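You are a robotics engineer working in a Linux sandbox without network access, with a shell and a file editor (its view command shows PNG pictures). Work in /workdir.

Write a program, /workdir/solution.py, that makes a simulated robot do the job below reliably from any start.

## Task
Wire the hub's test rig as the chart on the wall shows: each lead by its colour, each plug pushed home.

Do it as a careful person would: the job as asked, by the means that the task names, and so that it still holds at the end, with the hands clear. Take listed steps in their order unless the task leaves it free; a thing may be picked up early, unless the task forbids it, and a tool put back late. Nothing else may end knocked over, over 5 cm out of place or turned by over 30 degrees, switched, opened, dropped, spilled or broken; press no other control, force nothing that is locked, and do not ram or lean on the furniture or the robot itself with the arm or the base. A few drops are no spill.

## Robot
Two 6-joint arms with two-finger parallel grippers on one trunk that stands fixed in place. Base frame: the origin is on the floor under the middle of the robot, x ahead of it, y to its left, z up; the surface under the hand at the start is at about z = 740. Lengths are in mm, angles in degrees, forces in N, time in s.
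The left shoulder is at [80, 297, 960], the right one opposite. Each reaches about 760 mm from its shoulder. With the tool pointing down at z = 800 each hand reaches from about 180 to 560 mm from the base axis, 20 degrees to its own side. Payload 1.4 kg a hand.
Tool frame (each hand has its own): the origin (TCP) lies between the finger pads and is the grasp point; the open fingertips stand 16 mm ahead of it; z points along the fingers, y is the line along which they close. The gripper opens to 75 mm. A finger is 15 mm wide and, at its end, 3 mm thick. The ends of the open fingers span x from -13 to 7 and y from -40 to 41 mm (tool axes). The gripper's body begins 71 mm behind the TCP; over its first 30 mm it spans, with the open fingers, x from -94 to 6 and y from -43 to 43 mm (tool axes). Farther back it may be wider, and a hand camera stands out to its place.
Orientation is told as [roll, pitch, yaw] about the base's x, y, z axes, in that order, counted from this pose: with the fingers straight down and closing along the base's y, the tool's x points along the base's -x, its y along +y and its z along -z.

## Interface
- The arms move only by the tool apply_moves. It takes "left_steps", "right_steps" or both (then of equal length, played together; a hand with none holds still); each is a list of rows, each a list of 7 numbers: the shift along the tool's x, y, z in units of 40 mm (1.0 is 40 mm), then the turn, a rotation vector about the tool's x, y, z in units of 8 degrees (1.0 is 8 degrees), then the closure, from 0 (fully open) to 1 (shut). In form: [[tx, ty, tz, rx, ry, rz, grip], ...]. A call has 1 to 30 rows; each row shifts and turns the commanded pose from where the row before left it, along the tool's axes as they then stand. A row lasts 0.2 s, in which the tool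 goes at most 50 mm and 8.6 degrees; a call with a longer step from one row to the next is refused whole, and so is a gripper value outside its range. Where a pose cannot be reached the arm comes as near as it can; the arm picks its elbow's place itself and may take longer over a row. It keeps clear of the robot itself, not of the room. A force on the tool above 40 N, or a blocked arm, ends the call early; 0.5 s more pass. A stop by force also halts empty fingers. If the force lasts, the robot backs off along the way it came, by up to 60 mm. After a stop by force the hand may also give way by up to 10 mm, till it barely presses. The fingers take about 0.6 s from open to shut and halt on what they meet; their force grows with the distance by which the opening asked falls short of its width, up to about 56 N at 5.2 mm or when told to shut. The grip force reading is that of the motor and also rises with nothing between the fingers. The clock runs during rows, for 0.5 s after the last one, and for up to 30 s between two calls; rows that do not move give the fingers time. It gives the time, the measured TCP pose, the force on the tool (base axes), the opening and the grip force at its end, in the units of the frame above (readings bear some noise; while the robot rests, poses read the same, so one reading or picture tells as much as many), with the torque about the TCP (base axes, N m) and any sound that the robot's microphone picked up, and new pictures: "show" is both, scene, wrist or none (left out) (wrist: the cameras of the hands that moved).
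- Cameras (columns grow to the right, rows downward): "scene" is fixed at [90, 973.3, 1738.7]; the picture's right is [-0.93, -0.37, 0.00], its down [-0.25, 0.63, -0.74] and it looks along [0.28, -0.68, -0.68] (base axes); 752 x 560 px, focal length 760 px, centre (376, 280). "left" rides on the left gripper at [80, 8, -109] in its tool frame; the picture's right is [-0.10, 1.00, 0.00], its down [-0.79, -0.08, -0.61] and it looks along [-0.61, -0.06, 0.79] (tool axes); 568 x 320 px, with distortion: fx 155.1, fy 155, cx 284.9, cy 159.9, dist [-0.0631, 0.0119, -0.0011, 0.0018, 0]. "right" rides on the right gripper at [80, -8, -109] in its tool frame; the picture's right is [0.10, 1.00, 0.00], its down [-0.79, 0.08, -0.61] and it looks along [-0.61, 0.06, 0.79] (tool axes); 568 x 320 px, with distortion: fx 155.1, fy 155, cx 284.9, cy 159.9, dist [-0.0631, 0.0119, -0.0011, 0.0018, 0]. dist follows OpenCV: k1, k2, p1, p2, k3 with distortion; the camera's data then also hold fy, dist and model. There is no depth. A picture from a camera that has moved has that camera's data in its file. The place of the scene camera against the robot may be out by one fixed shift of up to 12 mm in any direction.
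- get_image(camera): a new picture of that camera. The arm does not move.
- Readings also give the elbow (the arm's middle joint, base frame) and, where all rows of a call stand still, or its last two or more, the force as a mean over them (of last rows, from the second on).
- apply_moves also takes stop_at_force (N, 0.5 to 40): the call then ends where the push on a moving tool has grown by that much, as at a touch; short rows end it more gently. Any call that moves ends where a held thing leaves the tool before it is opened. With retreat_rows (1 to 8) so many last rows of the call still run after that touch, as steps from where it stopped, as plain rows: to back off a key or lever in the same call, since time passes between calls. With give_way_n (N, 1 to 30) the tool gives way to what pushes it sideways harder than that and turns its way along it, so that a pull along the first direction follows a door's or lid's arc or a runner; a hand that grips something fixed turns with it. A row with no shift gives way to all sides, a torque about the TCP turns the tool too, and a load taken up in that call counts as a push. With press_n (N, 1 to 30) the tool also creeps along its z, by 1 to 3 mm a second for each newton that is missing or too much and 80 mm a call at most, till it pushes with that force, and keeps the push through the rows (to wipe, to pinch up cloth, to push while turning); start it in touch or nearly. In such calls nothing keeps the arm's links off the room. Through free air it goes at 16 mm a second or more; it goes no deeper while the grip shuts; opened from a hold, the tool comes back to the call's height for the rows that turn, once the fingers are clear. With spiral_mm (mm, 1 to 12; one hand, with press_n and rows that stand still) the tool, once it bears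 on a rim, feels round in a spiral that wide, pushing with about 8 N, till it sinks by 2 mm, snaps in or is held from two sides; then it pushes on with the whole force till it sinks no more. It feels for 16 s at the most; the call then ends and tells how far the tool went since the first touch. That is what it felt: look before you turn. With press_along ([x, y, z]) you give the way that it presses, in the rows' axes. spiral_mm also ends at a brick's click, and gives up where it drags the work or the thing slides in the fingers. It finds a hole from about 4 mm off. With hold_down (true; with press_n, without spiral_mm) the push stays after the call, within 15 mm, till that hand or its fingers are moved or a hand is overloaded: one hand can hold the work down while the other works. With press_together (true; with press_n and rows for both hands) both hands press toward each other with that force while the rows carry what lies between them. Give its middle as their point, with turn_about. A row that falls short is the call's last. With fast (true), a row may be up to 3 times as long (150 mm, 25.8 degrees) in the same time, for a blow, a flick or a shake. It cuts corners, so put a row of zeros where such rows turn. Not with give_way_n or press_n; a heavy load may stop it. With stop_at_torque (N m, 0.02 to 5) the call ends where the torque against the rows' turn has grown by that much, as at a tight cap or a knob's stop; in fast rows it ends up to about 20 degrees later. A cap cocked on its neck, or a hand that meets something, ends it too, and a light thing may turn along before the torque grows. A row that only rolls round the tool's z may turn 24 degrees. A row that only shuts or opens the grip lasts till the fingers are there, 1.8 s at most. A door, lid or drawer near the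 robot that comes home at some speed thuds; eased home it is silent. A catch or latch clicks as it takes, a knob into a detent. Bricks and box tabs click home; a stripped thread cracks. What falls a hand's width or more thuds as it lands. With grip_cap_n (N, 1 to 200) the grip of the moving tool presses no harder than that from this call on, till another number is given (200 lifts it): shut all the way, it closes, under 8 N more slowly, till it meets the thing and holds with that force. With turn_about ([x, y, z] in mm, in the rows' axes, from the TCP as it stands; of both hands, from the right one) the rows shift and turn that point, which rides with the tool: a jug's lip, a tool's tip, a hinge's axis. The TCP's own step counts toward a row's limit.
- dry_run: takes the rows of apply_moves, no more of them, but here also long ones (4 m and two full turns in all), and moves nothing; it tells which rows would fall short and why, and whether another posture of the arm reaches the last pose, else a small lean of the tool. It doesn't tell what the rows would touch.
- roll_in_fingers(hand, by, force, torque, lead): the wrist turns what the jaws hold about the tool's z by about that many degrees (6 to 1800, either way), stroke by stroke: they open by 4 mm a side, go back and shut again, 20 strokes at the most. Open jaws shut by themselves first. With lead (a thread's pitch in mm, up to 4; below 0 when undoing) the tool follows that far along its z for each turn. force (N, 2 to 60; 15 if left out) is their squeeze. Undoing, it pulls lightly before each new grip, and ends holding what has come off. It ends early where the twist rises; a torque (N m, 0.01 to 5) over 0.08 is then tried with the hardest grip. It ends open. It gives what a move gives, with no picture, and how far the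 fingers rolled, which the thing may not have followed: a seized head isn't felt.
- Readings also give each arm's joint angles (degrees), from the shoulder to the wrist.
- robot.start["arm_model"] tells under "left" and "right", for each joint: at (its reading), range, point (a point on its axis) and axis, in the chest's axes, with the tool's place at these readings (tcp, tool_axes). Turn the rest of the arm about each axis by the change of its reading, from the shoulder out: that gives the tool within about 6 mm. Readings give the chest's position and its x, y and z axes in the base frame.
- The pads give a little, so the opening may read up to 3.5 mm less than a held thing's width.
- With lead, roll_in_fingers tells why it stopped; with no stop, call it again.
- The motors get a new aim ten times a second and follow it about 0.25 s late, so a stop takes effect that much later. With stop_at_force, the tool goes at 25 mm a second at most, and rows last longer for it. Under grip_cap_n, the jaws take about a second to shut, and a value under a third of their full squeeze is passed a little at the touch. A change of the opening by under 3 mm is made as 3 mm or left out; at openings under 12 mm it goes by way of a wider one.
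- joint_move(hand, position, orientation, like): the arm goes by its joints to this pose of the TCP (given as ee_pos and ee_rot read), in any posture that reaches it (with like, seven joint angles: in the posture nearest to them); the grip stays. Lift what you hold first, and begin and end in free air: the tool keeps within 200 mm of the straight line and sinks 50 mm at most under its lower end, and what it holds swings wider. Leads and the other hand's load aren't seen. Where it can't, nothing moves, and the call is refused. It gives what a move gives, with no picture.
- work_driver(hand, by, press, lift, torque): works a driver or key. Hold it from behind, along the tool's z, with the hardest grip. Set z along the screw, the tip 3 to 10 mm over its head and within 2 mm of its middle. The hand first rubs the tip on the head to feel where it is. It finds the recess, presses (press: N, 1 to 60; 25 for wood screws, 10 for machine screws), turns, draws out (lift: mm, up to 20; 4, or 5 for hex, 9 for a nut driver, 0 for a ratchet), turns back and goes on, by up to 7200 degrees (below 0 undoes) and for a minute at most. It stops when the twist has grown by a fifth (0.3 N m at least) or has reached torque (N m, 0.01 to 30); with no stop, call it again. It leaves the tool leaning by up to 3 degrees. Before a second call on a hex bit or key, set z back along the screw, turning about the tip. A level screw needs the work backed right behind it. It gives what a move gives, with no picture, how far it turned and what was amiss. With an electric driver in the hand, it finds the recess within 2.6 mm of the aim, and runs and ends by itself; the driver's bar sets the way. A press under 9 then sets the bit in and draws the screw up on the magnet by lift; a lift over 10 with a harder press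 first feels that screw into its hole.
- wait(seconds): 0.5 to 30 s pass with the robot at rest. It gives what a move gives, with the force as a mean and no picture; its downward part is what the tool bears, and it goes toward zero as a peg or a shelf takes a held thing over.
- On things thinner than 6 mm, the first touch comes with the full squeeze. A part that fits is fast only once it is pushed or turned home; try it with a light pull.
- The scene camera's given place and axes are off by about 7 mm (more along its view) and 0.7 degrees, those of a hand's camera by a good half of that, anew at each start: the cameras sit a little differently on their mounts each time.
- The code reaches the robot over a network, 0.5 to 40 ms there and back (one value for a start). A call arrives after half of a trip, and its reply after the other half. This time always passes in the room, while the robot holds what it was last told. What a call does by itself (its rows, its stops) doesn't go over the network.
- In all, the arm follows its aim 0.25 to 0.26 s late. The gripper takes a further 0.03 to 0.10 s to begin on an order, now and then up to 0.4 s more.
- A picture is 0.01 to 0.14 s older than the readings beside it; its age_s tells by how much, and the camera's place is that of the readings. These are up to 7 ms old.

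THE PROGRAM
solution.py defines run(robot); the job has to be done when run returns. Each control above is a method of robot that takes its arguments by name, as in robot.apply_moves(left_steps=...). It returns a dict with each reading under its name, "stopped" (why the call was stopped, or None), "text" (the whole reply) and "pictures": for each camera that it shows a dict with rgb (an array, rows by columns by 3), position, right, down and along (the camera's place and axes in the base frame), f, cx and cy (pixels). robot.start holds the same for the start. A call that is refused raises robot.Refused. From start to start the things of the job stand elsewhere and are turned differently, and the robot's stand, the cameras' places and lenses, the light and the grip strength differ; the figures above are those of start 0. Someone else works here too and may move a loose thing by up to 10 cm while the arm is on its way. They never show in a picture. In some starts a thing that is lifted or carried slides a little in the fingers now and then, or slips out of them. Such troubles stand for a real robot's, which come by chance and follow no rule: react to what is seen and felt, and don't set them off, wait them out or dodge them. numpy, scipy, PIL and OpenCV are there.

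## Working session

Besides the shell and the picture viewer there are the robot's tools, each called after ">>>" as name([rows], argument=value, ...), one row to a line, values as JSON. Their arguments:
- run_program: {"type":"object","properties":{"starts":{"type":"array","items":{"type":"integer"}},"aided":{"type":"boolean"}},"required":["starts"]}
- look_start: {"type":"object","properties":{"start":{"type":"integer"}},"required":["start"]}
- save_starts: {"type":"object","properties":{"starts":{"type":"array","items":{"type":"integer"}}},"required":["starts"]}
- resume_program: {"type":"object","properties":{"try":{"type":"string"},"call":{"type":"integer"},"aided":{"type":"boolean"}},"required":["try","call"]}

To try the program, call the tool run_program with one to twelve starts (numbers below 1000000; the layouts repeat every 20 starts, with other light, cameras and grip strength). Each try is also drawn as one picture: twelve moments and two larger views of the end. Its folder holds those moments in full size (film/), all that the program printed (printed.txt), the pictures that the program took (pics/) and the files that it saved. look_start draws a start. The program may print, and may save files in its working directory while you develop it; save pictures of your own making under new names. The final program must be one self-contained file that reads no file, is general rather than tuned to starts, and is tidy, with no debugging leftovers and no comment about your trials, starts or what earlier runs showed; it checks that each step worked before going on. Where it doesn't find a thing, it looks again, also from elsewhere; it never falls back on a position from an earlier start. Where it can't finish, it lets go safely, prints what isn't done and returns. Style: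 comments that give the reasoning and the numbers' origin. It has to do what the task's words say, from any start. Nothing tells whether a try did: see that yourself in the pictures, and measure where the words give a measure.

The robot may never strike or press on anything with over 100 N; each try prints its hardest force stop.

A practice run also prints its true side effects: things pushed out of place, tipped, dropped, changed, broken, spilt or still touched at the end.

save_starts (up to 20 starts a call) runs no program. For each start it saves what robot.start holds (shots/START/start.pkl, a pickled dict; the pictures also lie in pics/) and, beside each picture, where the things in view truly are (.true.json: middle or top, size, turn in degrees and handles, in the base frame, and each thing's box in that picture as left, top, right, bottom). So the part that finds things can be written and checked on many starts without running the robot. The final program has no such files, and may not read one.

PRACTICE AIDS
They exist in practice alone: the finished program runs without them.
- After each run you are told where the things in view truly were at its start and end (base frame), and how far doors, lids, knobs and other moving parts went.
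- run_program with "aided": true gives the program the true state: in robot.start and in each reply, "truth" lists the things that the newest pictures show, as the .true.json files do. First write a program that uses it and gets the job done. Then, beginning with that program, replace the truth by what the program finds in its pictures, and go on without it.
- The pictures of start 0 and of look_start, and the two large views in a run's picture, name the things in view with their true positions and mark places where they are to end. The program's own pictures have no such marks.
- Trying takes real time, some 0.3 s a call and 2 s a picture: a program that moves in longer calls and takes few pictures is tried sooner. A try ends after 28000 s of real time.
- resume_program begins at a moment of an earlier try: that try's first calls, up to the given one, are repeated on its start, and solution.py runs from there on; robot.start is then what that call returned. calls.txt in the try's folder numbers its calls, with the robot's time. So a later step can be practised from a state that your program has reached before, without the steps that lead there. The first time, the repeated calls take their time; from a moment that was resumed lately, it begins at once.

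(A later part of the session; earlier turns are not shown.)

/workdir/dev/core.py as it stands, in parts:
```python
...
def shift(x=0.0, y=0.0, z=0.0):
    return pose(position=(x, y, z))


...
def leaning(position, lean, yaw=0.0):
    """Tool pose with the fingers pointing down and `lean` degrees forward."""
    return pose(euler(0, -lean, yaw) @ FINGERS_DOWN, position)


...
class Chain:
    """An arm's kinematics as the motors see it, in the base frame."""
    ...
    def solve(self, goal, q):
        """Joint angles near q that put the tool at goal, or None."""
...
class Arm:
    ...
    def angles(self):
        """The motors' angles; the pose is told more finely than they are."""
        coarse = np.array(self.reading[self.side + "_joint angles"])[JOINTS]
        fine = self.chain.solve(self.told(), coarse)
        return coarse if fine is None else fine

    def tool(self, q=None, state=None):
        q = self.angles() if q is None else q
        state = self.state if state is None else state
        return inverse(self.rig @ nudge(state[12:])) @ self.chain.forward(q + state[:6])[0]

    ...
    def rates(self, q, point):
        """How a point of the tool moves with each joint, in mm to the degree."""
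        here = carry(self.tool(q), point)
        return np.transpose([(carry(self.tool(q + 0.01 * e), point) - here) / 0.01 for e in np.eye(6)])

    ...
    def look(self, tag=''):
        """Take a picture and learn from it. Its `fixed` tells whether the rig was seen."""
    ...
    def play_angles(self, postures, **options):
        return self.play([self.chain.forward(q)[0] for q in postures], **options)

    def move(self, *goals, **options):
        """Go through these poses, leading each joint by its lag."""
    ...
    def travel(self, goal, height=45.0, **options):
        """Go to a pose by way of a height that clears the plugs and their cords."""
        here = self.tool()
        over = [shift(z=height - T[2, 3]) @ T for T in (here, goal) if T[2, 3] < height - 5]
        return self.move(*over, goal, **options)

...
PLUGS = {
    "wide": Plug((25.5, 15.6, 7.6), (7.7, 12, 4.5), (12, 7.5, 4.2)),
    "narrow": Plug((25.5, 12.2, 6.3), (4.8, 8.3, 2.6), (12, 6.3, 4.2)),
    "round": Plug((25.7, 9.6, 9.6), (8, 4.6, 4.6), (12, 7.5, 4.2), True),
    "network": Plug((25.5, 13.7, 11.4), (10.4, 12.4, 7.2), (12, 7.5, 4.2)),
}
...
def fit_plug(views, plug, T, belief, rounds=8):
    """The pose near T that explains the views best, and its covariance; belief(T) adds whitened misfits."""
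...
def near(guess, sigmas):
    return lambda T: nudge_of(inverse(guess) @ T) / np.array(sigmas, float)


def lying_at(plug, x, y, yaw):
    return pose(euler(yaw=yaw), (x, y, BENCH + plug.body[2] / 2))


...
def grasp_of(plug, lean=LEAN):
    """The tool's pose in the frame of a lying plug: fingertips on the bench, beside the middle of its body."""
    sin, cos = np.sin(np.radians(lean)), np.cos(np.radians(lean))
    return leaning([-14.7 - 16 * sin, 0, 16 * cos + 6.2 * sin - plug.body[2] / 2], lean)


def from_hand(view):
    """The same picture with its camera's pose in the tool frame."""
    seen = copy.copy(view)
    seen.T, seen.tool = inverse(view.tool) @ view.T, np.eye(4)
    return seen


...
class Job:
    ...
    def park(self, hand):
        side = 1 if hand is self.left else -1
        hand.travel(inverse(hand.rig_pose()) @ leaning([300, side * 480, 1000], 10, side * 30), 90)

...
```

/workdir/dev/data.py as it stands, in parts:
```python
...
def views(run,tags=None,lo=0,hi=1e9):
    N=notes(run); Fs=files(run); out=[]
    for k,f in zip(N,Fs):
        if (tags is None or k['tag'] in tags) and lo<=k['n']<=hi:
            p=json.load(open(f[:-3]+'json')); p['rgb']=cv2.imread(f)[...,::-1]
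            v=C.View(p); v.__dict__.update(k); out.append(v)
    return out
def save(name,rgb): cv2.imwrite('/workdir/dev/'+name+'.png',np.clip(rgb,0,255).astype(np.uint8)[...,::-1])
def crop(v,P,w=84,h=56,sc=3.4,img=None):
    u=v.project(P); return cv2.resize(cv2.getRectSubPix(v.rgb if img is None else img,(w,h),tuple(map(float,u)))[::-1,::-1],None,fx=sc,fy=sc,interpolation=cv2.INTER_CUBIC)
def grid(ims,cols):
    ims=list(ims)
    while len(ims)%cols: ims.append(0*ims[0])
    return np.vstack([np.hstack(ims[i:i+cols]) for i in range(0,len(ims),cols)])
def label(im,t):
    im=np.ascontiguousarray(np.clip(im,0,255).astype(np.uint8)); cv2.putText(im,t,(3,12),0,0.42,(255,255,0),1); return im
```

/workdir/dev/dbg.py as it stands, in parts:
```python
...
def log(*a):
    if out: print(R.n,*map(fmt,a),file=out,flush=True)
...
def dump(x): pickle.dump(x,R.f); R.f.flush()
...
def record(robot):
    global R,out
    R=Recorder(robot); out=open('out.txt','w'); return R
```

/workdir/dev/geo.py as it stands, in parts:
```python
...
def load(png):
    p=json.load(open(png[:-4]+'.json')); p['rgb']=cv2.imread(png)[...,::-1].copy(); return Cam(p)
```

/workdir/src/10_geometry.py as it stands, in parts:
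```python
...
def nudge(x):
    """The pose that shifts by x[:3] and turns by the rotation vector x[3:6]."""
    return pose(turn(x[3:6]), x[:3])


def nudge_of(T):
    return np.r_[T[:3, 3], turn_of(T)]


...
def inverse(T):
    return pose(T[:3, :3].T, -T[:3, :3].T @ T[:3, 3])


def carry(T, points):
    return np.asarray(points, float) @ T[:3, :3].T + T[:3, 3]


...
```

View /workdir/dev/a.png

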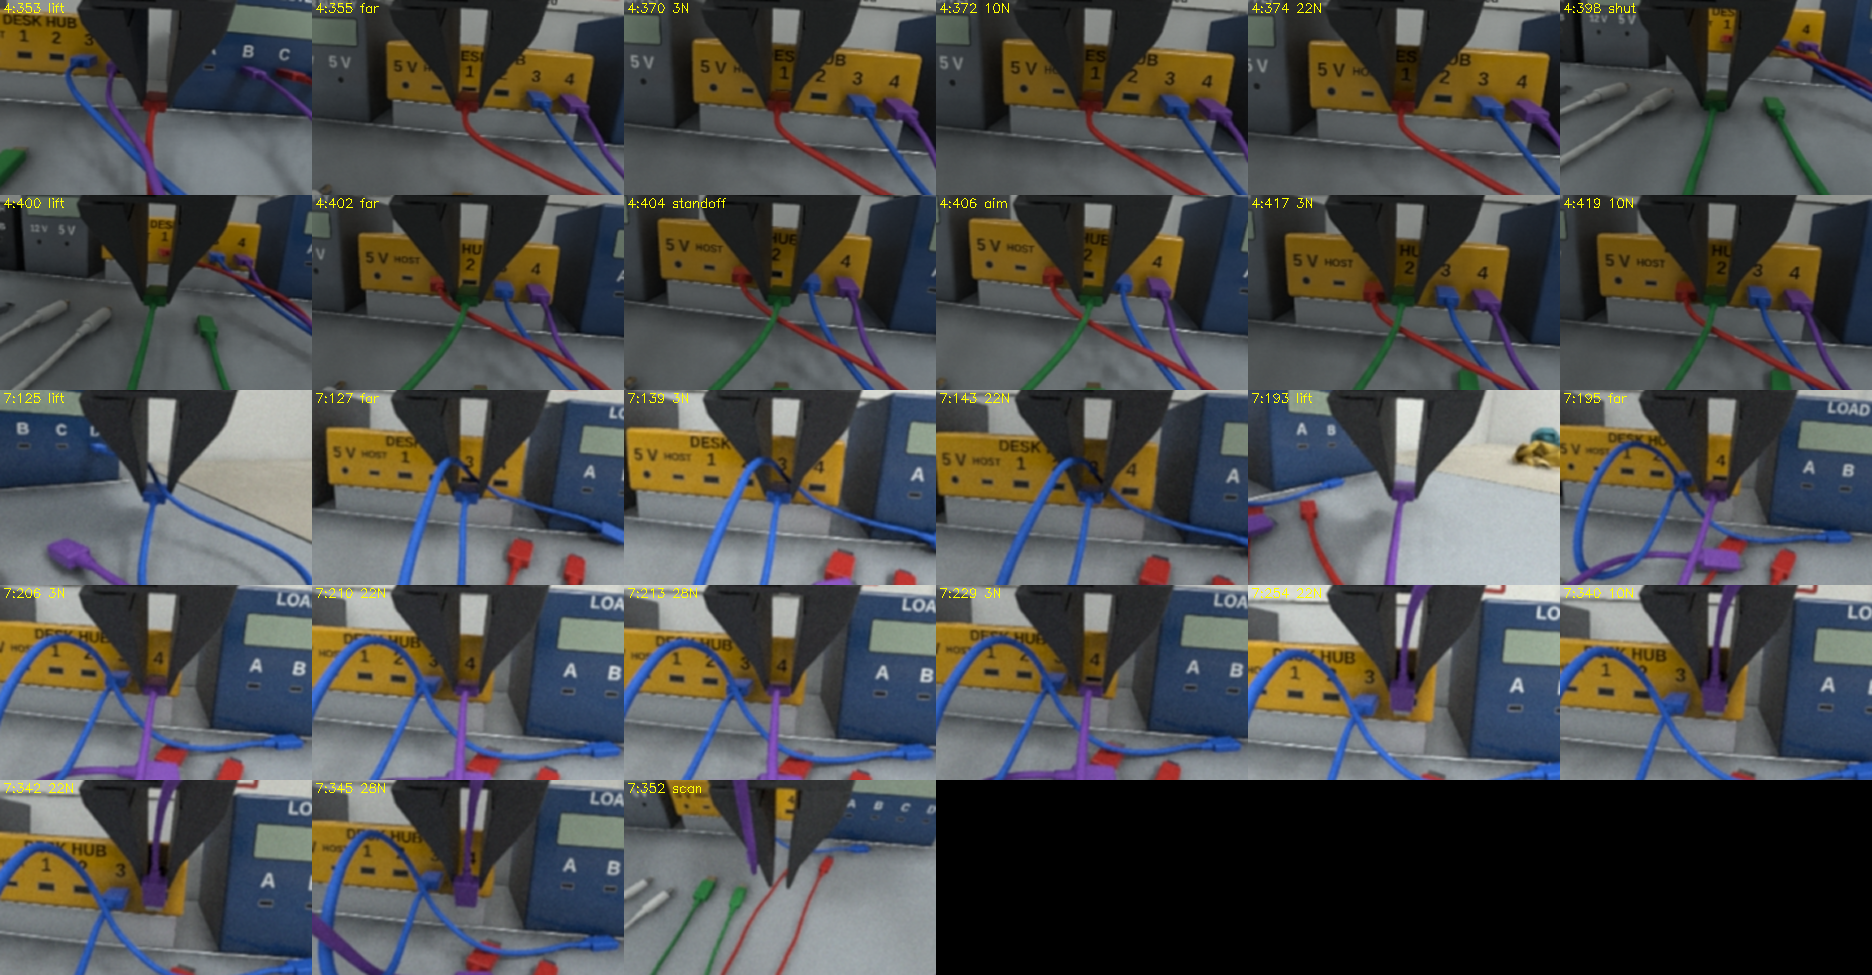

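```bash
cd /workdir/dev; grep -a "PLUG\|fit\|shut\|held\|N \[" ../runs/015_start7/out.txt | awk '$1>145 && $1<235' | cut -c1-200; python3 - <<'E'
from data import *
ims=[]
for run,lo,hi,P in (('015_start7',158,186,None),('015_start1',295,303,None),('015_start3',300,320,None),('015_start4',232,250,None)):
    L=[l for l in open(f'../runs/{run}/out.txt') if ' fit [' in l and lo<=int(l.split()[0])<=hi+4]
    for l in L:
        n=int(l.split()[0]); x,y,h=map(float,l[l.index('[')+1:l.index(']')].split())
        for v in views(run,['hover','above'],n-3,n+2):
            ims.append(label(crop(v,C.carry(C.lying_at(C.PLUGS['wide'],x,y,h),[-10,0,0]),60,50,5),f'{run[-1]}:{v.n} {h:.0f}'))
save('a',grid(ims,6))
E
```

```text
146 28N [ 7.22  0.05  4.29  1.56 -2.34  0.25] F [-0.6  0.   0.7] 14.60 snap
158 PLUG tester B right ((0.99 [-116.25 -550.33  -63.5 ]) (0.94 [ -60.5  -467.14  -81.17])) ()
162 fit [-114.79 -549.96  -61.84] 9.15
170 shut 14.80 [-0.33 -1.47 -0.33 -0.14  0.33 -0.26]
180 PLUG hub 4 right ((0.99 [-114.42 -549.16  -62.33]) (0.95 [ -60.5  -467.48  -80.  ])) ()
184 fit [-113.66 -548.7   -60.66] 7.61
191 shut 14.80 [-1.12 -0.7  -0.8  -0.23  0.51 -0.01]
193 held [-1.12  0.16 -0.79 -0.01  0.52  0.08] free [-5.16  0.08  0.5   0.03  2.6   0.29] 14.80
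206 3N [-1.31 -0.03  0.07  0.09 -0.5   0.03] F [ 1.8  0.4 -1.1] 14.80 
208 10N [-0.3   0.19  0.28  0.23 -1.02 -0.05] F [-8.77 -0.22 -3.71] 14.80 
210 22N [ 4.07  0.3   3.51  0.36 -2.03 -0.01] F [-5.4  0.5 -0.7] 14.80 
213 28N [ 4.5   0.22  5.53  0.51 -2.54  0.24] F [-1.   0.4 -1. ] 14.80 
229 3N [ 0.24  0.37  1.1   0.14 -0.79  0.05] F [-1.1 -0.4 -0.2] 14.80 
231 10N [ 0.32  0.35  1.24  0.19 -0.85 -0.  ] F [-10.68  -0.43  -1.53] 14.80 
233 22N [ 0.39  0.32  1.67  0.32 -0.72  0.05] F [-9.1 -1.8  1.1] 14.80 
```

View /workdir/dev/a.png

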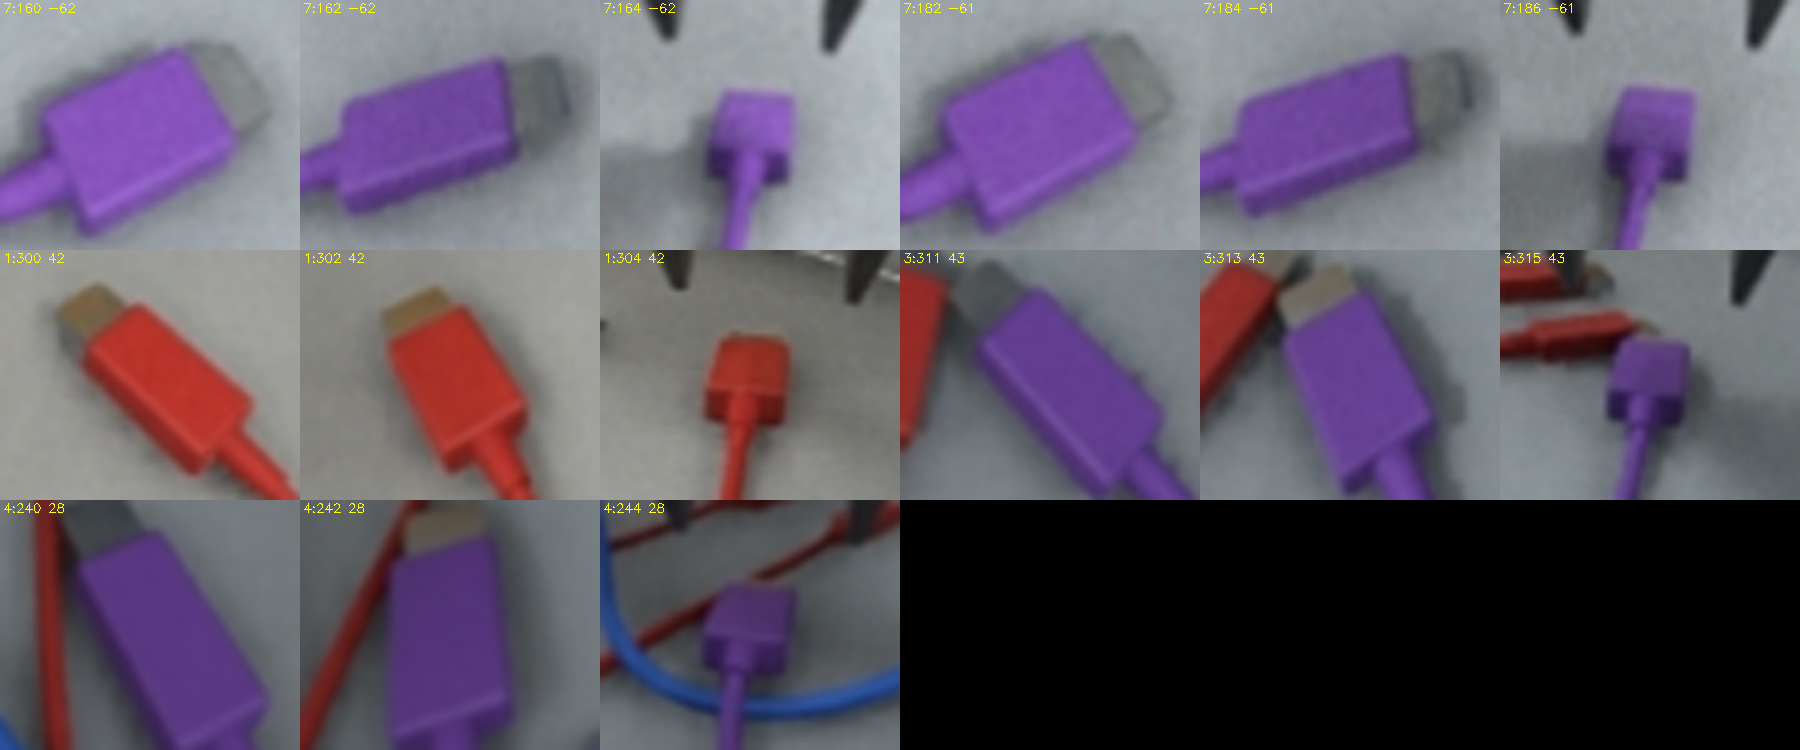

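```bash
cd /workdir; cat > solution.py <<'E'
import sys; sys.path.insert(0,'/workdir/dev')
from core import *
import dbg,os,pickle
def now():
    open('tick','w').write('x'); return os.path.getmtime('tick')
def run(robot):
    robot=record(robot); job=Job(robot); rng=np.random.default_rng(int(abs(robot.start['left_ee_pos'][0])*10))
    a=job.left if rng.random()<.5 else job.right
    job.park(job.right if a is job.left else job.left); D=[]
    t=now(); t0=a.reading['time']
    a.opening=10
    s0=rng.choice([60,200,300] if a is job.left else [380,500,620])
    tip=np.array([-25,0,31.]); 
    a.travel(leaning([-90,-s0,40],30)); log('travel',a.reading['time']-t0,now()-t); t=now(); a.look(); log('look',now()-t)
    for rep in range(5):
        G=leaning([-55,-s0+rng.uniform(-20,20),13],40)
        a.move(shift(-20,0,25)@G); a.look(); a.move(G,step=12); a.look()
        target=carry(G,tip); lag=np.array([a.LAG,a.LAG])*0.7; last=np.zeros(6); t=now(); t0=a.reading['time']
        for k in range(9):
            q=a.angles(); e=target-carry(a.tool(q),tip); J=a.rates(q,tip); js=[2,3,4]
            dq=np.zeros(6); dq[js]=np.linalg.solve(J[:,js],e); cmd=a.chain.solve(a.command,q)
            log('e',e,'dq',dq[2:5],'cmd-q',cmd-q)
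            if np.linalg.norm(e)<0.25: break
            for j in js:
                if abs(dq[j])*np.linalg.norm(J[:,j])>0.12:
                    d=int(dq[j]>0); cmd[j]=q[j]+0.8*dq[j]+np.sign(dq[j])*lag[d,j]
            a.play_angles([cmd]); q2=a.angles(); D.append((rep,q,cmd,q2))
            for j in js:
                if abs(dq[j])*np.linalg.norm(J[:,j])>0.12:
                    d=int(dq[j]>0); s=np.sign(dq[j])
                    if s*(q2[j]-q[j])>0.04: lag[d,j]=s*(cmd[j]-q2[j])
                    else: lag[d,j]=s*(cmd[j]-q2[j])+0.02
        log('time',k,a.reading['time']-t0,now()-t); t=now(); v=a.look(); log('SEEN',target-carry(v.tool,tip),now()-t)
    pickle.dump(D,open('D.pkl','wb'))
E
```

```text
(no output)
```

>>> run_program(starts=[1,3,4,7])

```text
start 1: the program ran to its end; ended at 51 s after 68 calls; force stops 0; side effects: none; picture: runs/016_start1/film.png
truly, at the start (base frame, mm): black test lead middle [274.0, 283.0, 742.0]; black round plug middle [370.0, 273.0, 745.0], turned -108.0 degrees; black round plug middle [358.0, 235.0, 745.0], turned -108.0 degrees; orange test lead middle [297.0, 204.0, 742.0]; orange network plug middle [384.0, 162.0, 746.0], turned -128.0 degrees; orange network plug middle [360.0, 130.0, 746.0], turned -128.0 degrees; grey test lead middle [384.0, 30.0, 742.0]; grey wide plug middle [473.0, 94.0, 744.0], turned -65.0 degrees; grey narrow plug middle [491.0, 58.0, 743.0], turned -66.0 degrees; white test lead middle [360.0, -29.0, 744.0]; white round plug middle [455.0, -26.0, 745.0], turned -97.0 degrees; white round plug middle [451.0, -61.0, 745.0], turned -103.0 degrees; green test lead middle [318.0, -121.0, 742.0]; green wide plug middle [427.0, -100.0, 744.0], turned -84.0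 degrees; green narrow plug middle [425.0, -139.0, 743.0], turned -89.0 degrees; red test lead middle [334.0, -180.0, 742.0]
truly, at the end (base frame, mm): black test lead middle [274.0, 283.0, 742.0]; black round plug middle [370.0, 273.0, 745.0], turned -108.0 degrees; black round plug middle [358.0, 235.0, 745.0], turned -108.0 degrees; orange test lead middle [297.0, 204.0, 742.0]; orange network plug middle [384.0, 162.0, 746.0], turned -128.0 degrees; orange network plug middle [360.0, 130.0, 746.0], turned -128.0 degrees; grey test lead middle [384.0, 30.0, 742.0]; grey wide plug middle [473.0, 94.0, 744.0], turned -65.0 degrees; grey narrow plug middle [491.0, 58.0, 743.0], turned -66.0 degrees; white test lead middle [360.0, -29.0, 744.0]; white round plug middle [455.0, -26.0, 745.0], turned -97.0 degrees; white round plug middle [451.0, -61.0, 745.0], turned -103.0 degrees; green test lead middle [318.0, -121.0, 742.0]; green wide plug middle [427.0, -100.0, 744.0], turned -84.0 degrees; green narrow plug middle [425.0, -139.0, 743.0], turned -89.0 degrees; red test lead middle [334.0, -180.0, 742.0]

start 3: the program ran to its end; ended at 51 s after 73 calls; force stops 0; side effects: none; picture: runs/016_start3/film.png
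truly, at the start (base frame, mm): black test lead middle [372.0, 305.0, 742.0]; black round plug middle [464.0, 335.0, 745.0], turned -84.0 degrees; black round plug middle [468.0, 295.0, 745.0], turned -84.0 degrees; orange test lead middle [331.0, 177.0, 743.0]; orange network plug middle [423.0, 209.0, 746.0], turned -83.0 degrees; orange network plug middle [429.0, 170.0, 746.0], turned -83.0 degrees; grey test lead middle [303.0, 139.0, 743.0]; grey wide plug middle [405.0, 117.0, 744.0], turned -118.0 degrees; grey narrow plug middle [402.0, 85.0, 743.0], turned -108.0 degrees; white test lead middle [354.0, 6.0, 742.0]; white round plug middle [445.0, 36.0, 745.0], turned -84.0 degrees; white round plug middle [449.0, -4.0, 745.0], turned -84.0 degrees; green test lead middle [319.0, -51.0, 742.0]; green wide plug middle [427.0, -38.0, 744.0], turned -94.0 degrees; green narrow plug middle [427.0, -79.0, 743.0], turned -97.0 degrees; red test lead middle [314.0, -107.0, 742.0]
truly, at the end (base frame, mm): black test lead middle [372.0, 305.0, 742.0]; black round plug middle [464.0, 335.0, 745.0], turned -84.0 degrees; black round plug middle [468.0, 295.0, 745.0], turned -84.0 degrees; orange test lead middle [331.0, 177.0, 743.0]; orange network plug middle [423.0, 209.0, 746.0], turned -83.0 degrees; orange network plug middle [429.0, 170.0, 746.0], turned -83.0 degrees; grey test lead middle [303.0, 139.0, 743.0]; grey wide plug middle [405.0, 117.0, 744.0], turned -118.0 degrees; grey narrow plug middle [402.0, 85.0, 743.0], turned -108.0 degrees; white test lead middle [354.0, 6.0, 742.0]; white round plug middle [445.0, 36.0, 745.0], turned -84.0 degrees; white round plug middle [449.0, -4.0, 745.0], turned -84.0 degrees; green test lead middle [319.0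, -51.0, 742.0]; green wide plug middle [427.0, -38.0, 744.0], turned -94.0 degrees; green narrow plug middle [427.0, -79.0, 743.0], turned -97.0 degrees; red test lead middle [314.0, -107.0, 742.0]

start 4: the program ran to its end; ended at 49 s after 68 calls; force stops 0; side effects: none; picture: runs/016_start4/film.png
truly, at the start (base frame, mm): black test lead middle [325.0, 337.0, 742.0]; black round plug middle [418.0, 361.0, 745.0], turned -88.0 degrees; black round plug middle [419.0, 321.0, 745.0], turned -88.0 degrees; orange test lead middle [273.0, 168.0, 744.0]; orange network plug middle [354.0, 223.0, 746.0], turned -65.0 degrees; orange network plug middle [369.0, 186.0, 746.0], turned -68.0 degrees; grey test lead middle [318.0, 139.0, 742.0]; grey wide plug middle [428.0, 136.0, 744.0], turned -102.0 degrees; grey narrow plug middle [418.0, 97.0, 743.0], turned -101.0 degrees; white test lead middle [336.0, 40.0, 742.0]; white round plug middle [432.0, 50.0, 745.0], turned -96.0 degrees; white round plug middle [427.0, 11.0, 745.0], turned -96.0 degrees; green test lead middle [332.0, -56.0, 742.0]; green wide plug middle [440.0, -31.0, 744.0], turned -88.0 degrees; green narrow plug middle [440.0, -71.0, 743.0], turned -88.0 degrees; red test lead middle [386.0, -162.0, 742.0]
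truly, at the end (base frame, mm): black test lead middle [325.0, 337.0, 742.0]; black round plug middle [418.0, 361.0, 745.0], turned -88.0 degrees; black round plug middle [419.0, 321.0, 745.0], turned -88.0 degrees; orange test lead middle [273.0, 168.0, 744.0]; orange network plug middle [354.0, 223.0, 746.0], turned -65.0 degrees; orange network plug middle [369.0, 186.0, 746.0], turned -68.0 degrees; grey test lead middle [318.0, 139.0, 742.0]; grey wide plug middle [428.0, 136.0, 744.0], turned -102.0 degrees; grey narrow plug middle [418.0, 97.0, 743.0], turned -101.0 degrees; white test lead middle [336.0, 40.0, 742.0]; white round plug middle [432.0, 50.0, 745.0], turned -96.0 degrees; white round plug middle [427.0, 11.0, 745.0], turned -96.0 degrees; green test lead middle [332.0, -56.0, 742.0]; green wide plug middle [440.0, -31.0, 744.0], turned -88.0 degrees; green narrow plug middle [440.0, -71.0, 743.0], turned -88.0 degrees; red test lead middle [386.0, -162.0, 742.0]

start 7: the program ran to its end; ended at 42 s after 60 calls; force stops 0; side effects: none; picture: runs/016_start7/film.png
truly, at the start (base frame, mm): black test lead middle [291.0, 172.0, 743.0]; black round plug middle [364.0, 233.0, 745.0], turned -62.0 degrees; black round plug middle [384.0, 199.0, 745.0], turned -62.0 degrees; orange test lead middle [287.0, 135.0, 743.0]; orange network plug middle [388.0, 132.0, 746.0], turned -98.0 degrees; orange network plug middle [370.0, 95.0, 746.0], turned -101.0 degrees; grey test lead middle [318.0, 0.0, 745.0]; grey wide plug middle [417.0, 43.0, 744.0], turned -81.0 degrees; grey narrow plug middle [429.0, 5.0, 744.0], turned -80.0 degrees; white test lead middle [327.0, -18.0, 743.0]; white round plug middle [417.0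, -45.0, 745.0], turned -119.0 degrees; white round plug middle [403.0, -79.0, 745.0], turned -116.0 degrees; green test lead middle [315.0, -133.0, 742.0]; green wide plug middle [425.0, -125.0, 744.0], turned -97.0 degrees; green narrow plug middle [419.0, -165.0, 743.0], turned -97.0 degrees; red test lead middle [390.0, -209.0, 742.0]
truly, at the end (base frame, mm): black test lead middle [291.0, 172.0, 743.0]; black round plug middle [364.0, 233.0, 745.0], turned -62.0 degrees; black round plug middle [384.0, 199.0, 745.0], turned -62.0 degrees; orange test lead middle [287.0, 135.0, 743.0]; orange network plug middle [388.0, 132.0, 746.0], turned -98.0 degrees; orange network plug middle [370.0, 95.0, 746.0], turned -101.0 degrees; grey test lead middle [318.0, 0.0, 745.0]; grey wide plug middle [417.0, 43.0, 744.0], turned -81.0 degrees; grey narrow plug middle [429.0, 5.0, 744.0], turned -80.0 degrees; white test lead middle [327.0, -18.0, 743.0]; white round plug middle [417.0, -45.0, 745.0], turned -119.0 degrees; white round plug middle [403.0, -79.0, 745.0], turned -116.0 degrees; green test lead middle [315.0, -133.0, 742.0]; green wide plug middle [425.0, -125.0, 744.0], turned -97.0 degrees; green narrow plug middle [419.0, -165.0, 743.0], turned -97.0 degrees; red test lead middle [390.0, -209.0, 742.0]
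```

```bash
cd /workdir; head -48 runs/016_start1/out.txt; grep -h "time\|SEEN" runs/016_start[347]/out.txt | paste - - 
```

```text
2 travel 6.60 1.87
3 look 3.21
7 e [-0.2   1.81  0.37] dq [-0.74  1.48  0.5 ] cmd-q [-0.22  0.7  -0.65 -0.14  0.29 -0.31]
8 e [1.45 0.83 1.47] dq [-0.54  0.65  0.34] cmd-q [-0.29  0.66 -0.57  0.63  0.35 -0.29]
9 e [1.35 0.13 1.72] dq [-0.89  1.29  0.13] cmd-q [-0.17  0.6  -0.8   0.82  0.72 -0.21]
10 e [ 0.46 -0.51  0.34] dq [-0.02 -0.1  -0.11] cmd-q [-0.17  0.62 -0.84  0.82  0.58 -0.25]
11 e [-0.86  0.07 -0.7 ] dq [ 0.1   0.04 -0.04] cmd-q [-0.15  0.62 -0.69 -0.52 -0.24 -0.29]
12 e [ 2.65 -0.73  2.54] dq [-0.73  0.63 -0.02] cmd-q [-0.11  0.5   0.32  0.15 -0.16 -0.11]
13 e [ 0.02 -0.06  0.43] dq [-0.41  0.74 -0.02] cmd-q [-0.14  0.47 -0.79  0.5  -0.21 -0.1 ]
14 e [-1.61  0.12 -1.11] dq [-0.01  0.44 -0.08] cmd-q [-0.15  0.48 -0.83  0.97 -0.3  -0.17]
15 e [-0.06 -0.31  0.05] dq [-0.08  0.15 -0.09] cmd-q [-0.13  0.45 -0.73  0.74 -0.19 -0.13]
16 time 8 6.90 8.04
17 SEEN [-0.32 -0.75 -0.11] 0.97
21 e [0.62 0.14 1.97] dq [-1.93  3.38  0.09] cmd-q [-0.17  0.44 -0.29 -0.8  -0.39 -0.33]
22 e [ 0.39 -0.58  0.28] dq [-0.01 -0.1  -0.13] cmd-q [-0.16  0.46 -0.29  0.36  0.16 -0.31]
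23 e [-1.42  0.72 -0.75] dq [-0.22  0.78  0.1 ] cmd-q [-0.25  0.35  0.08 -0.62 -0.37 -0.35]
24 e [-0.62 -1.36 -0.45] dq [ 0.    0.09 -0.43] cmd-q [-0.12  0.4  -0.41  0.56  0.04 -0.05]
25 e [-0.07 -0.06  0.03] dq [-0.08  0.16 -0.02] cmd-q [-0.12  0.39 -0.46  0.65 -0.33 -0.05]
25 time 4 3.40 4.32
26 SEEN [-0.31 -0.13  0.02] 1.30
30 e [2.24 0.61 1.35] dq [ 0.32 -1.14  0.34] cmd-q [-0.32  0.9  -0.72 -0.81 -0.48 -0.32]
31 e [-0.25 -0.19  0.93] dq [-1.62  3.03 -0.07] cmd-q [-0.29  0.68  0.45 -0.39  0.22 -0.3 ]
32 e [ 3.68 -1.7   3.06] dq [-0.58  0.05 -0.21] cmd-q [-0.21  0.7  -0.82  0.38 -0.29 -0.36]
33 e [ 1.37 -0.48  1.14] dq [-0.19 -0.02 -0.03] cmd-q [-0.29  0.66 -0.77  0.17 -0.45 -0.16]
34 e [-1.58 -0.59 -0.76] dq [-0.38  1.07 -0.29] cmd-q [-0.15  0.58 -0.42  0.07 -0.37 -0.09]
35 e [-0.92  0.41 -1.13] dq [ 0.48 -0.62  0.05] cmd-q [-0.22  0.67 -0.5   0.42 -0.54 -0.1 ]
36 e [-1.48 -0.7  -0.86] dq [-0.21  0.72 -0.31] cmd-q [-0.14  0.61  0.58 -0.29  0.1  -0.08]
37 e [0.73 0.61 0.48] dq [ 0.02 -0.2   0.23] cmd-q [-0.24  0.61 -0.58  0.33 -0.51 -0.15]
38 e [ 0.6  -0.45  0.68] dq [-0.27  0.31 -0.08] cmd-q [-0.11  0.6   0.56 -0.39  0.31 -0.12]
39 time 8 6.90 9.25
40 SEEN [ 0.    0.41 -0.25] 1.12
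44 e [ 0.48 -0.81  1.38] dq [-1.39  2.4  -0.2 ] cmd-q [-0.15  0.5  -0.23 -0.96 -0.43 -0.31]
45 e [ 0.76 -0.5   0.56] dq [-0.04 -0.13 -0.09] cmd-q [-0.17  0.52 -0.4   0.45 -0.37 -0.34]
46 e [-2.3   0.26 -1.67] dq [ 0.05  0.5  -0.09] cmd-q [-0.15  0.49 -0.08 -0.4  -0.4  -0.28]
47 e [ 1.38 -0.3   1.04] dq [-0.09 -0.2   0.01] cmd-q [-0.13  0.53 -0.08  0.65 -0.32 -0.24]
48 e [0.16 0.04 0.59] dq [-0.53  0.93  0.02] cmd-q [-0.15  0.44 -0.02 -0.4  -0.36 -0.24]
49 e [ 4.8  -1.04  3.53] dq [-0.34 -0.62  0.04] cmd-q [-0.18  0.47 -0.42  0.12 -0.4  -0.22]
50 e [ 2.22 -1.15  1.89] dq [-0.4   0.12 -0.17] cmd-q [-0.1   0.44 -0.57 -0.51  0.3  -0.11]
51 e [ 0.11  0.41 -0.23] dq [ 0.3  -0.56  0.12] cmd-q [-0.25  0.44 -0.36 -0.12 -0.53 -0.29]
52 e [-1.05 -0.4  -0.85] dq [ 0.12  0.03 -0.19] cmd-q [-0.18  0.43  0.11 -0.61  0.28 -0.13]
53 time 8 7.10 9.22
54 SEEN [-1.11  0.07 -0.71] 1.01
58 e [1.72 0.23 1.76] dq [-0.66  0.78  0.21] cmd-q [-0.33  0.71 -0.26 -1.4  -0.69 -0.7 ]
59 e [ 2.74 -1.27  2.76] dq [-0.95  0.97 -0.13] cmd-q [-0.28  0.6  -0.39  0.04  0.26 -0.29]
60 e [-0.39  0.18 -0.2 ] dq [-0.07  0.24  0.02] cmd-q [-0.31  0.62 -0.47  0.44 -0.31 -0.35]
61 e [-0.4  -0.02 -0.2 ] dq [-0.08  0.24 -0.04] cmd-q [-0.28  0.63 -0.55  0.64 -0.29 -0.33]
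62 e [-0.39  0.08 -0.2 ] dq [-0.08  0.24 -0.01] cmd-q [-0.29  0.63 -0.62  0.85 -0.35 -0.34]
63 e [ 0.12 -0.52  0.22] dq [-0.14  0.2  -0.14] cmd-q [-0.22  0.61 -0.55  0.64 -0.3  -0.24]
16 time 8 6.50 6.69	17 SEEN [-3.02  1.08 -1.45] 0.91
30 time 8 6.50 9.54	31 SEEN [-0.99  1.85  0.  ] 1.13
44 time 8 6.50 8.87	45 SEEN [-0.36  1.57  0.11] 0.95
58 time 8 6.50 8.17	59 SEEN [0.76 0.77 0.41] 0.95
72 time 8 6.50 7.34	73 SEEN [0.94 1.24 1.34] 0.93
11 time 4 3.30 3.35	12 SEEN [-0.21 -1.25  0.07] 0.76
25 time 8 6.70 8.31	26 SEEN [-0.64 -0.79 -0.96] 1.14
39 time 8 6.70 8.50	40 SEEN [ 0.27 -1.01  0.26] 1.15
53 time 8 6.90 8.75	54 SEEN [ 1.72 -0.48  0.8 ] 0.96
67 time 8 6.70 6.64	68 SEEN [-0.13 -0.5  -0.35] 1.35
12 time 5 3.70 4.20	13 SEEN [-0.06 -0.45  0.1 ] 0.78
22 time 5 3.70 5.82	23 SEEN [0.11 0.11 0.4 ] 1.13
36 time 8 6.80 9.74	37 SEEN [ 0.1  -0.34  0.21] 1.67
45 time 4 3.00 3.31	46 SEEN [0.1  0.39 0.1 ] 1.32
59 time 8 6.60 7.54	60 SEEN [ 0.66 -0.11  0.85] 0.93
```

```bash
cd /workdir/dev; python3 - <<'E'
from core import *
import pickle,glob
np.set_printoptions(precision=0,suppress=True,linewidth=190)
st=pickle.load(open('../shots/0/start.pkl','rb')); c=Chain(st,'left'); print(c.zero)
for x,z,yaw in ((540,801,0),(470,801,0),(400,757,0),(330,757,0),(400,757,60),(400,757,-60),(400,757,-100)):
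    print(x,z,yaw,[ (y,c.solve(leaning([x,y,z],40,yaw),c.zero*[0,1,1,1,1,0])) for y in (0,-70,-140,-200)])
L=pickle.load(open(glob.glob('../runs/007*/log.pkl')[0],'rb'))
import collections
print(collections.Counter(l[0] for l in L))
E
grep -h "fall short\|dry" ../runs/00[6-8]*/printed.txt | cut -c1-200 | head -30; ls ../runs/007_start10; grep -n "dry_run" -B6 -A6 ../runs/007_start10/solution.py | head -50
```

```text
[ 7.  3. 90. 87. 89.  7.]
540 801 0 [(0, array([ 36.,  53.,  73.,  19., 112.,  29.])), (-70, array([ 42.,  67.,  47.,  34., 116.,  35.])), (-140, None), (-200, None)]
470 801 0 [(0, array([ 42.,  43.,  93.,  12., 115.,  34.])), (-70, array([ 48.,  53.,  73.,  24., 118.,  40.])), (-140, array([ 53.,  71.,  38.,  44., 121.,  45.])), (-200, None)]
400 757 0 [(0, array([ 48.,  41., 110.,   1., 119.,  41.])), (-70, array([ 54.,  50.,  91.,  13., 121.,  47.])), (-140, array([ 59.,  62.,  65.,  29., 123.,  52.])), (-200, None)]
330 757 0 [(0, array([ 57.,  35., 120.,   0., 122.,  49.])), (-70, array([ 62.,  44., 101.,  13., 125.,  55.])), (-140, array([ 66.,  56.,  77.,  28., 126.,  60.])), (-200, array([ 68.,  72.,  46.,  45., 127.,  63.]))]
400 757 60 [(0, array([ 50.,  65.,  60.,  71., 127., 116.])), (-70, None), (-140, None), (-200, None)]
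400 757 -60 [(0, array([ 38.,  38., 117., -13.,  76., -17.])), (-70, array([ 45.,  45., 104.,  -8.,  81., -11.])), (-140, array([51., 53., 86.,  1., 84., -7.])), (-200, array([55., 64., 66., 11., 87., -4.]))]
400 757 -100 [(0, array([ 33.,  45., 100.,  18.,  54., -61.])), (-70, array([ 40.,  51.,  87.,  19.,  56., -53.])), (-140, array([ 46.,  61.,  69.,  24.,  59., -46.])), (-200, array([ 50.,  74.,  43.,  35.,  61., -42.]))]
Counter({'apply_moves': 41, 'get_image': 37, 'start': 1})
calls.txt
film
film.png
log.pkl
notes.pkl
out.txt
pics
printed.txt
solution.py
```

```bash
cd /workdir/dev; cat > inh.py <<'E'
from data import *
import re
np.set_printoptions(precision=1)
def vec(l,k=0): return np.array([float(x) for x in re.findall(r'\[([^\]]*)\]',l)[k].split()])
for s in sys.argv[1:]:
    run=f'015_start{s}'; L=open(f'../runs/{run}/out.txt').read().split('\n')
    for i,l in enumerate(L):
        if ' held ' not in l: continue
        n=int(l.split()[0]); kind=L[i+1].split()[-3]
        if kind not in C.PLUGS: continue
        pl=C.PLUGS[kind]; g=C.grasp_of(pl); H=C.inverse(g)@C.shift(z=.6)@C.nudge(vec(l)); row=f'{s}:{n} {kind[:3]}'
        for v in views(run,['shut','lift','far','standoff'],n-2,n+4):
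            X,cov,P=C.fit_plug([C.from_hand(v)],pl,H,C.near(H,[2,.5,2,.5,3,1]))
            d=C.nudge_of(C.inverse(H)@X); t=C.carry(C.inverse(H)@X,[pl.tip[0],0,0])
            row+=' | %4.1f %4.1f %4.1f p%4.1f'%(d[0],t[1],t[2],d[4])
        print(row)
E
python3 inh.py 1 3 4 7
```

```text
1:80 nar | -0.6  0.1  0.9 p-1.0 |  0.5 -0.2  0.5 p-0.0 |  0.1 -0.0  0.6 p-0.1 |  0.4 -0.0  1.1 p-2.0
1:207 nar | -0.5 -0.0 -0.2 p-0.2 | -0.4 -0.1  0.8 p-0.3 | -0.6 -0.0  0.2 p-0.5 | -0.5 -0.1  0.4 p-1.9
1:271 nar | -0.4 -0.1 -0.0 p-0.6 |  0.4  0.0  0.4 p-1.2 |  0.0  0.2 -0.5 p 1.4 | -0.3  0.1 -0.4 p 1.2
1:312 wid | -1.0  0.0  0.1 p-0.1 | -0.5  0.1  0.4 p-0.2 | -0.2  0.0  0.4 p-1.1 | -3.6  0.2  1.3 p-0.1
1:358 wid | -0.7  0.0  0.1 p-0.1 | -0.5 -0.0  0.3 p-0.3 | -2.3  0.2  1.6 p-2.1 | -1.9  0.1  0.7 p-0.7
1:399 nar | -0.0  0.4 -0.9 p 1.9 |  0.4  0.1  0.3 p-1.5 |  0.4  0.0 -0.1 p 0.8 | -0.6 -0.0  0.2 p 0.0
1:460 rou | -0.8  0.0 -0.9 p 1.4 | -0.3  0.1 -0.5 p 0.6 | -0.3  0.0 -0.9 p 0.8 | -0.8 -0.1 -0.4 p-0.1
1:508 rou |  0.1  0.1 -0.0 p-0.8 | -0.4 -0.3 -0.1 p 0.1 | -0.7  0.4 -2.2 p-2.7 | -0.1  0.0 -1.3 p-1.4
1:688 wid | -0.0 -0.0  0.2 p 0.1 | -0.2 -0.1  0.9 p-1.2 | -0.3 -0.2  1.3 p-2.6 | -0.9 -0.1  1.2 p-1.8
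1:737 nar | -0.1  0.2 -1.1 p-2.1 |  0.2  0.2  0.6 p 1.9 |  0.1 -0.0 -0.0 p 0.9 |  0.6 -0.2 -0.2 p 0.8
1:783 rou |  0.1 -0.1 -0.3 p 0.7 |  0.1 -0.2  0.4 p-0.7 |  0.5 -0.1 -0.3 p 2.0 |  0.0  0.1  0.3 p 2.4
1:843 net | -0.5  0.0  0.2 p 0.5 | -0.6  0.2  0.1 p 1.0 | -0.7  0.1  0.1 p-1.1 | -0.3 -0.2  0.1 p-2.6
3:80 nar | -0.7 -0.2 -0.5 p 0.5 | -0.1  0.1  0.4 p-0.4 | -0.4  0.0 -0.5 p 0.3 | -0.5 -0.1 -0.1 p-1.5
3:179 nar |  0.4  0.2  1.6 p 0.2 |  0.2 -0.1  0.3 p 1.3 | -1.0 -0.1  0.2 p 1.1 | -0.2 -0.0 -0.1 p 1.8
3:323 wid | -0.7 -0.0  0.4 p 0.1 | -0.6  0.1  0.3 p 0.1 | -1.2  0.1  0.7 p-0.2 |  0.6 -0.1 -0.0 p-0.1
3:406 wid | -0.7 -0.0  0.9 p-0.1 | -0.3 -0.1  2.1 p-2.1 | -0.5  0.0 -0.1 p 1.2 | -0.8 -0.0  0.7 p 0.3
3:453 nar |  0.0 -0.5 -0.2 p 1.8 |  0.6 -0.2  0.5 p 0.5 |  0.0 -0.2 -0.8 p 3.2 | -0.8 -0.1 -0.9 p 4.2
3:603 wid | -0.6  0.0 -0.1 p 0.6 | -0.1 -0.1  1.0 p-1.0 | -0.9  0.1 -0.4 p 1.3 |  0.0  0.0  0.0 p 0.2
3:651 nar | -0.2  0.1 -0.1 p 0.6 |  0.5 -0.0  2.5 p-3.3 | -0.8  0.0 -0.4 p 2.0 | -0.6  0.0 -1.0 p 3.3
3:794 rou | -0.2 -0.1 -0.2 p-0.5 | -0.5 -0.0 -0.4 p 0.8 | -0.5  0.0 -1.3 p 2.0 | -0.2 -0.0 -1.0 p 1.2
3:868 nar | -0.6 -0.1 -1.2 p 2.2 |  0.3 -0.2 -0.7 p 1.5 | -0.2 -0.0 -1.6 p 3.1 | -0.2 -0.1 -0.8 p 1.1
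3:910 wid | -0.3  0.1 -1.4 p 2.4 | -0.2  0.0  0.4 p 0.2 | -0.6 -0.2  0.8 p-3.8 | -0.7  0.1  0.5 p-0.8
3:957 rou |  0.5  0.2  1.0 p-0.0 |  0.2  0.0  1.8 p-0.6 |  0.2  0.1  1.1 p 1.8 |  0.7 -0.2  1.5 p 1.3
3:1003 rou |  0.2 -0.2  1.8 p-0.4 | -0.1 -0.1  0.7 p 0.1 |  0.4 -0.2  2.4 p-0.8 |  0.2 -0.1  0.5 p 1.5
3:1153 net | -1.2  0.3 -1.1 p-2.9 | -1.3 -0.2 -0.2 p-1.7 | -1.2 -0.2 -1.2 p-3.0 | -1.3 -0.3 -0.4 p-3.3
4:80 nar | -0.2  0.0 -0.4 p 0.8 |  0.2 -0.1  0.7 p-1.1 | -0.4  0.0 -0.2 p-0.5 | -0.2  0.1  0.1 p-0.2
4:123 wid | -0.3  0.3  2.0 p-3.7 |  0.6  0.0  1.9 p-3.1 | -0.5 -0.3  2.7 p-2.6 | -1.1 -0.1  0.2 p 1.2
4:169 nar | -0.0  0.1 -0.5 p 0.8 |  0.1 -0.1  0.1 p 0.1 | -0.4 -0.0  0.0 p-0.4 | -0.0  0.1  0.2 p-0.8
4:254 wid | -0.3 -0.2  1.2 p 0.5 | -0.6 -0.1  0.7 p 1.8 | -2.3  0.1  0.7 p 2.2 | -1.5 -0.1  0.5 p 2.3
4:298 nar |  0.0 -0.0 -0.7 p 0.3 | -0.1 -0.1 -0.4 p 0.9 | -0.3 -0.1 -0.5 p-0.5 | -0.7 -0.1 -0.4 p 0.7
4:353 wid | -2.0  0.0  2.4 p-1.9 |  0.1  0.1  0.7 p-0.7 | -0.3  0.3  3.2 p-4.2 | -1.1  0.2  0.9 p-0.3
4:400 wid | -1.7 -0.1 -0.1 p 0.3 | -0.5 -0.1  0.3 p-0.4 | -0.6  0.0  3.7 p-4.8 | -0.4  0.2  0.6 p-1.7
4:577 rou | -0.3 -0.1  0.5 p-1.4 | -0.7  0.0  0.4 p-0.0 | -0.8  0.0 -0.5 p 0.5 | -1.1 -0.0 -0.4 p 0.2
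4:626 rou | -0.2 -0.1  0.1 p-0.4 | -0.4  0.1  0.5 p-0.8 |  0.3  0.0  1.7 p-2.7 | -1.1 -0.1  0.5 p-2.1
4:737 rou | -0.2  0.1 -0.5 p 0.9 | -0.3 -0.1  0.6 p-1.5 | -0.2 -0.1 -0.6 p 1.8 |  0.4  0.1 -0.2 p 0.7
4:785 rou | -0.2 -0.3  1.0 p 0.0 |  0.3 -0.0 -1.0 p-0.4 | -0.3 -0.1 -0.5 p-0.1 | -0.2 -0.1 -0.8 p-0.6
4:826 net | -1.9  0.3  0.7 p 1.0 | -1.9  0.5  2.3 p-1.4 |  0.0 -0.0  0.6 p-1.5 | -0.3  0.0 -0.2 p-0.7
7:80 nar | -0.3 -0.1 -0.6 p 1.5 |  0.7 -0.1 -0.1 p 0.5 | -0.3  0.0 -1.2 p 1.3 | -0.1 -0.0  0.2 p 0.4
7:125 wid | -0.3 -0.1 -0.1 p 0.1 |  1.0  0.1 -0.1 p 0.2 | -0.3 -0.0 -0.5 p 1.9 | -0.3  0.1  0.8 p-0.0
7:193 wid | -1.6  0.2  1.0 p-0.6 | -2.3 -0.0 -0.1 p 1.8 |  0.9 -0.5  2.7 p-3.4 | -0.3 -0.0  0.2 p-0.3
7:372 nar | -0.6 -0.0  0.2 p-3.3 | -0.4 -0.0  0.1 p-0.9 |  0.0 -0.2 -0.7 p 2.1 | -0.1 -0.1 -0.6 p 0.8
7:417 wid | -0.3 -0.1  0.3 p-2.1 | -1.2 -0.1  0.3 p-1.7 |  0.0  0.0 -0.4 p 0.7 | -0.9  0.2  0.5 p-0.0
7:458 wid | -1.8  0.3  0.3 p 1.0 | -0.6  0.3  0.3 p 0.5 | -0.1 -0.2  2.1 p-2.6 | -1.2  0.1  0.8 p-0.1
7:506 nar | -0.4 -0.1 -0.4 p 2.2 |  0.3 -0.1  0.6 p 0.5 | -0.9 -0.2  2.1 p-0.4 | -0.1 -0.2 -0.4 p 0.8
7:566 rou | -0.8  0.3  0.7 p 0.0 | -0.5  0.0  0.4 p 0.6 |  0.5  0.2  2.8 p-2.8 | -0.1 -0.0  0.3 p 0.4
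7:667 rou | -0.1  0.1  0.4 p-0.7 | -0.2  0.1 -0.3 p 0.2 |  0.1 -0.1  0.1 p-1.8 | -1.0  0.1  0.3 p-2.7
7:737 nar | -0.7  0.2 -1.3 p-1.1 |  0.7 -0.0  0.8 p 2.1 |  0.1  0.1 -0.4 p 4.7 | -0.3 -0.0 -0.3 p 5.1
7:931 rou |  0.3 -0.1  0.9 p-0.9 |  0.2 -0.2  0.9 p-0.9 |  0.0 -0.0  0.6 p 0.6 |  0.3 -0.0  0.8 p 0.1
7:979 rou | -0.7  0.0 -0.3 p-0.3 |  0.3 -0.1 -0.5 p-0.8 | -0.3 -0.2  1.0 p-2.0 |  0.4 -0.2 -0.4 p-0.1
```

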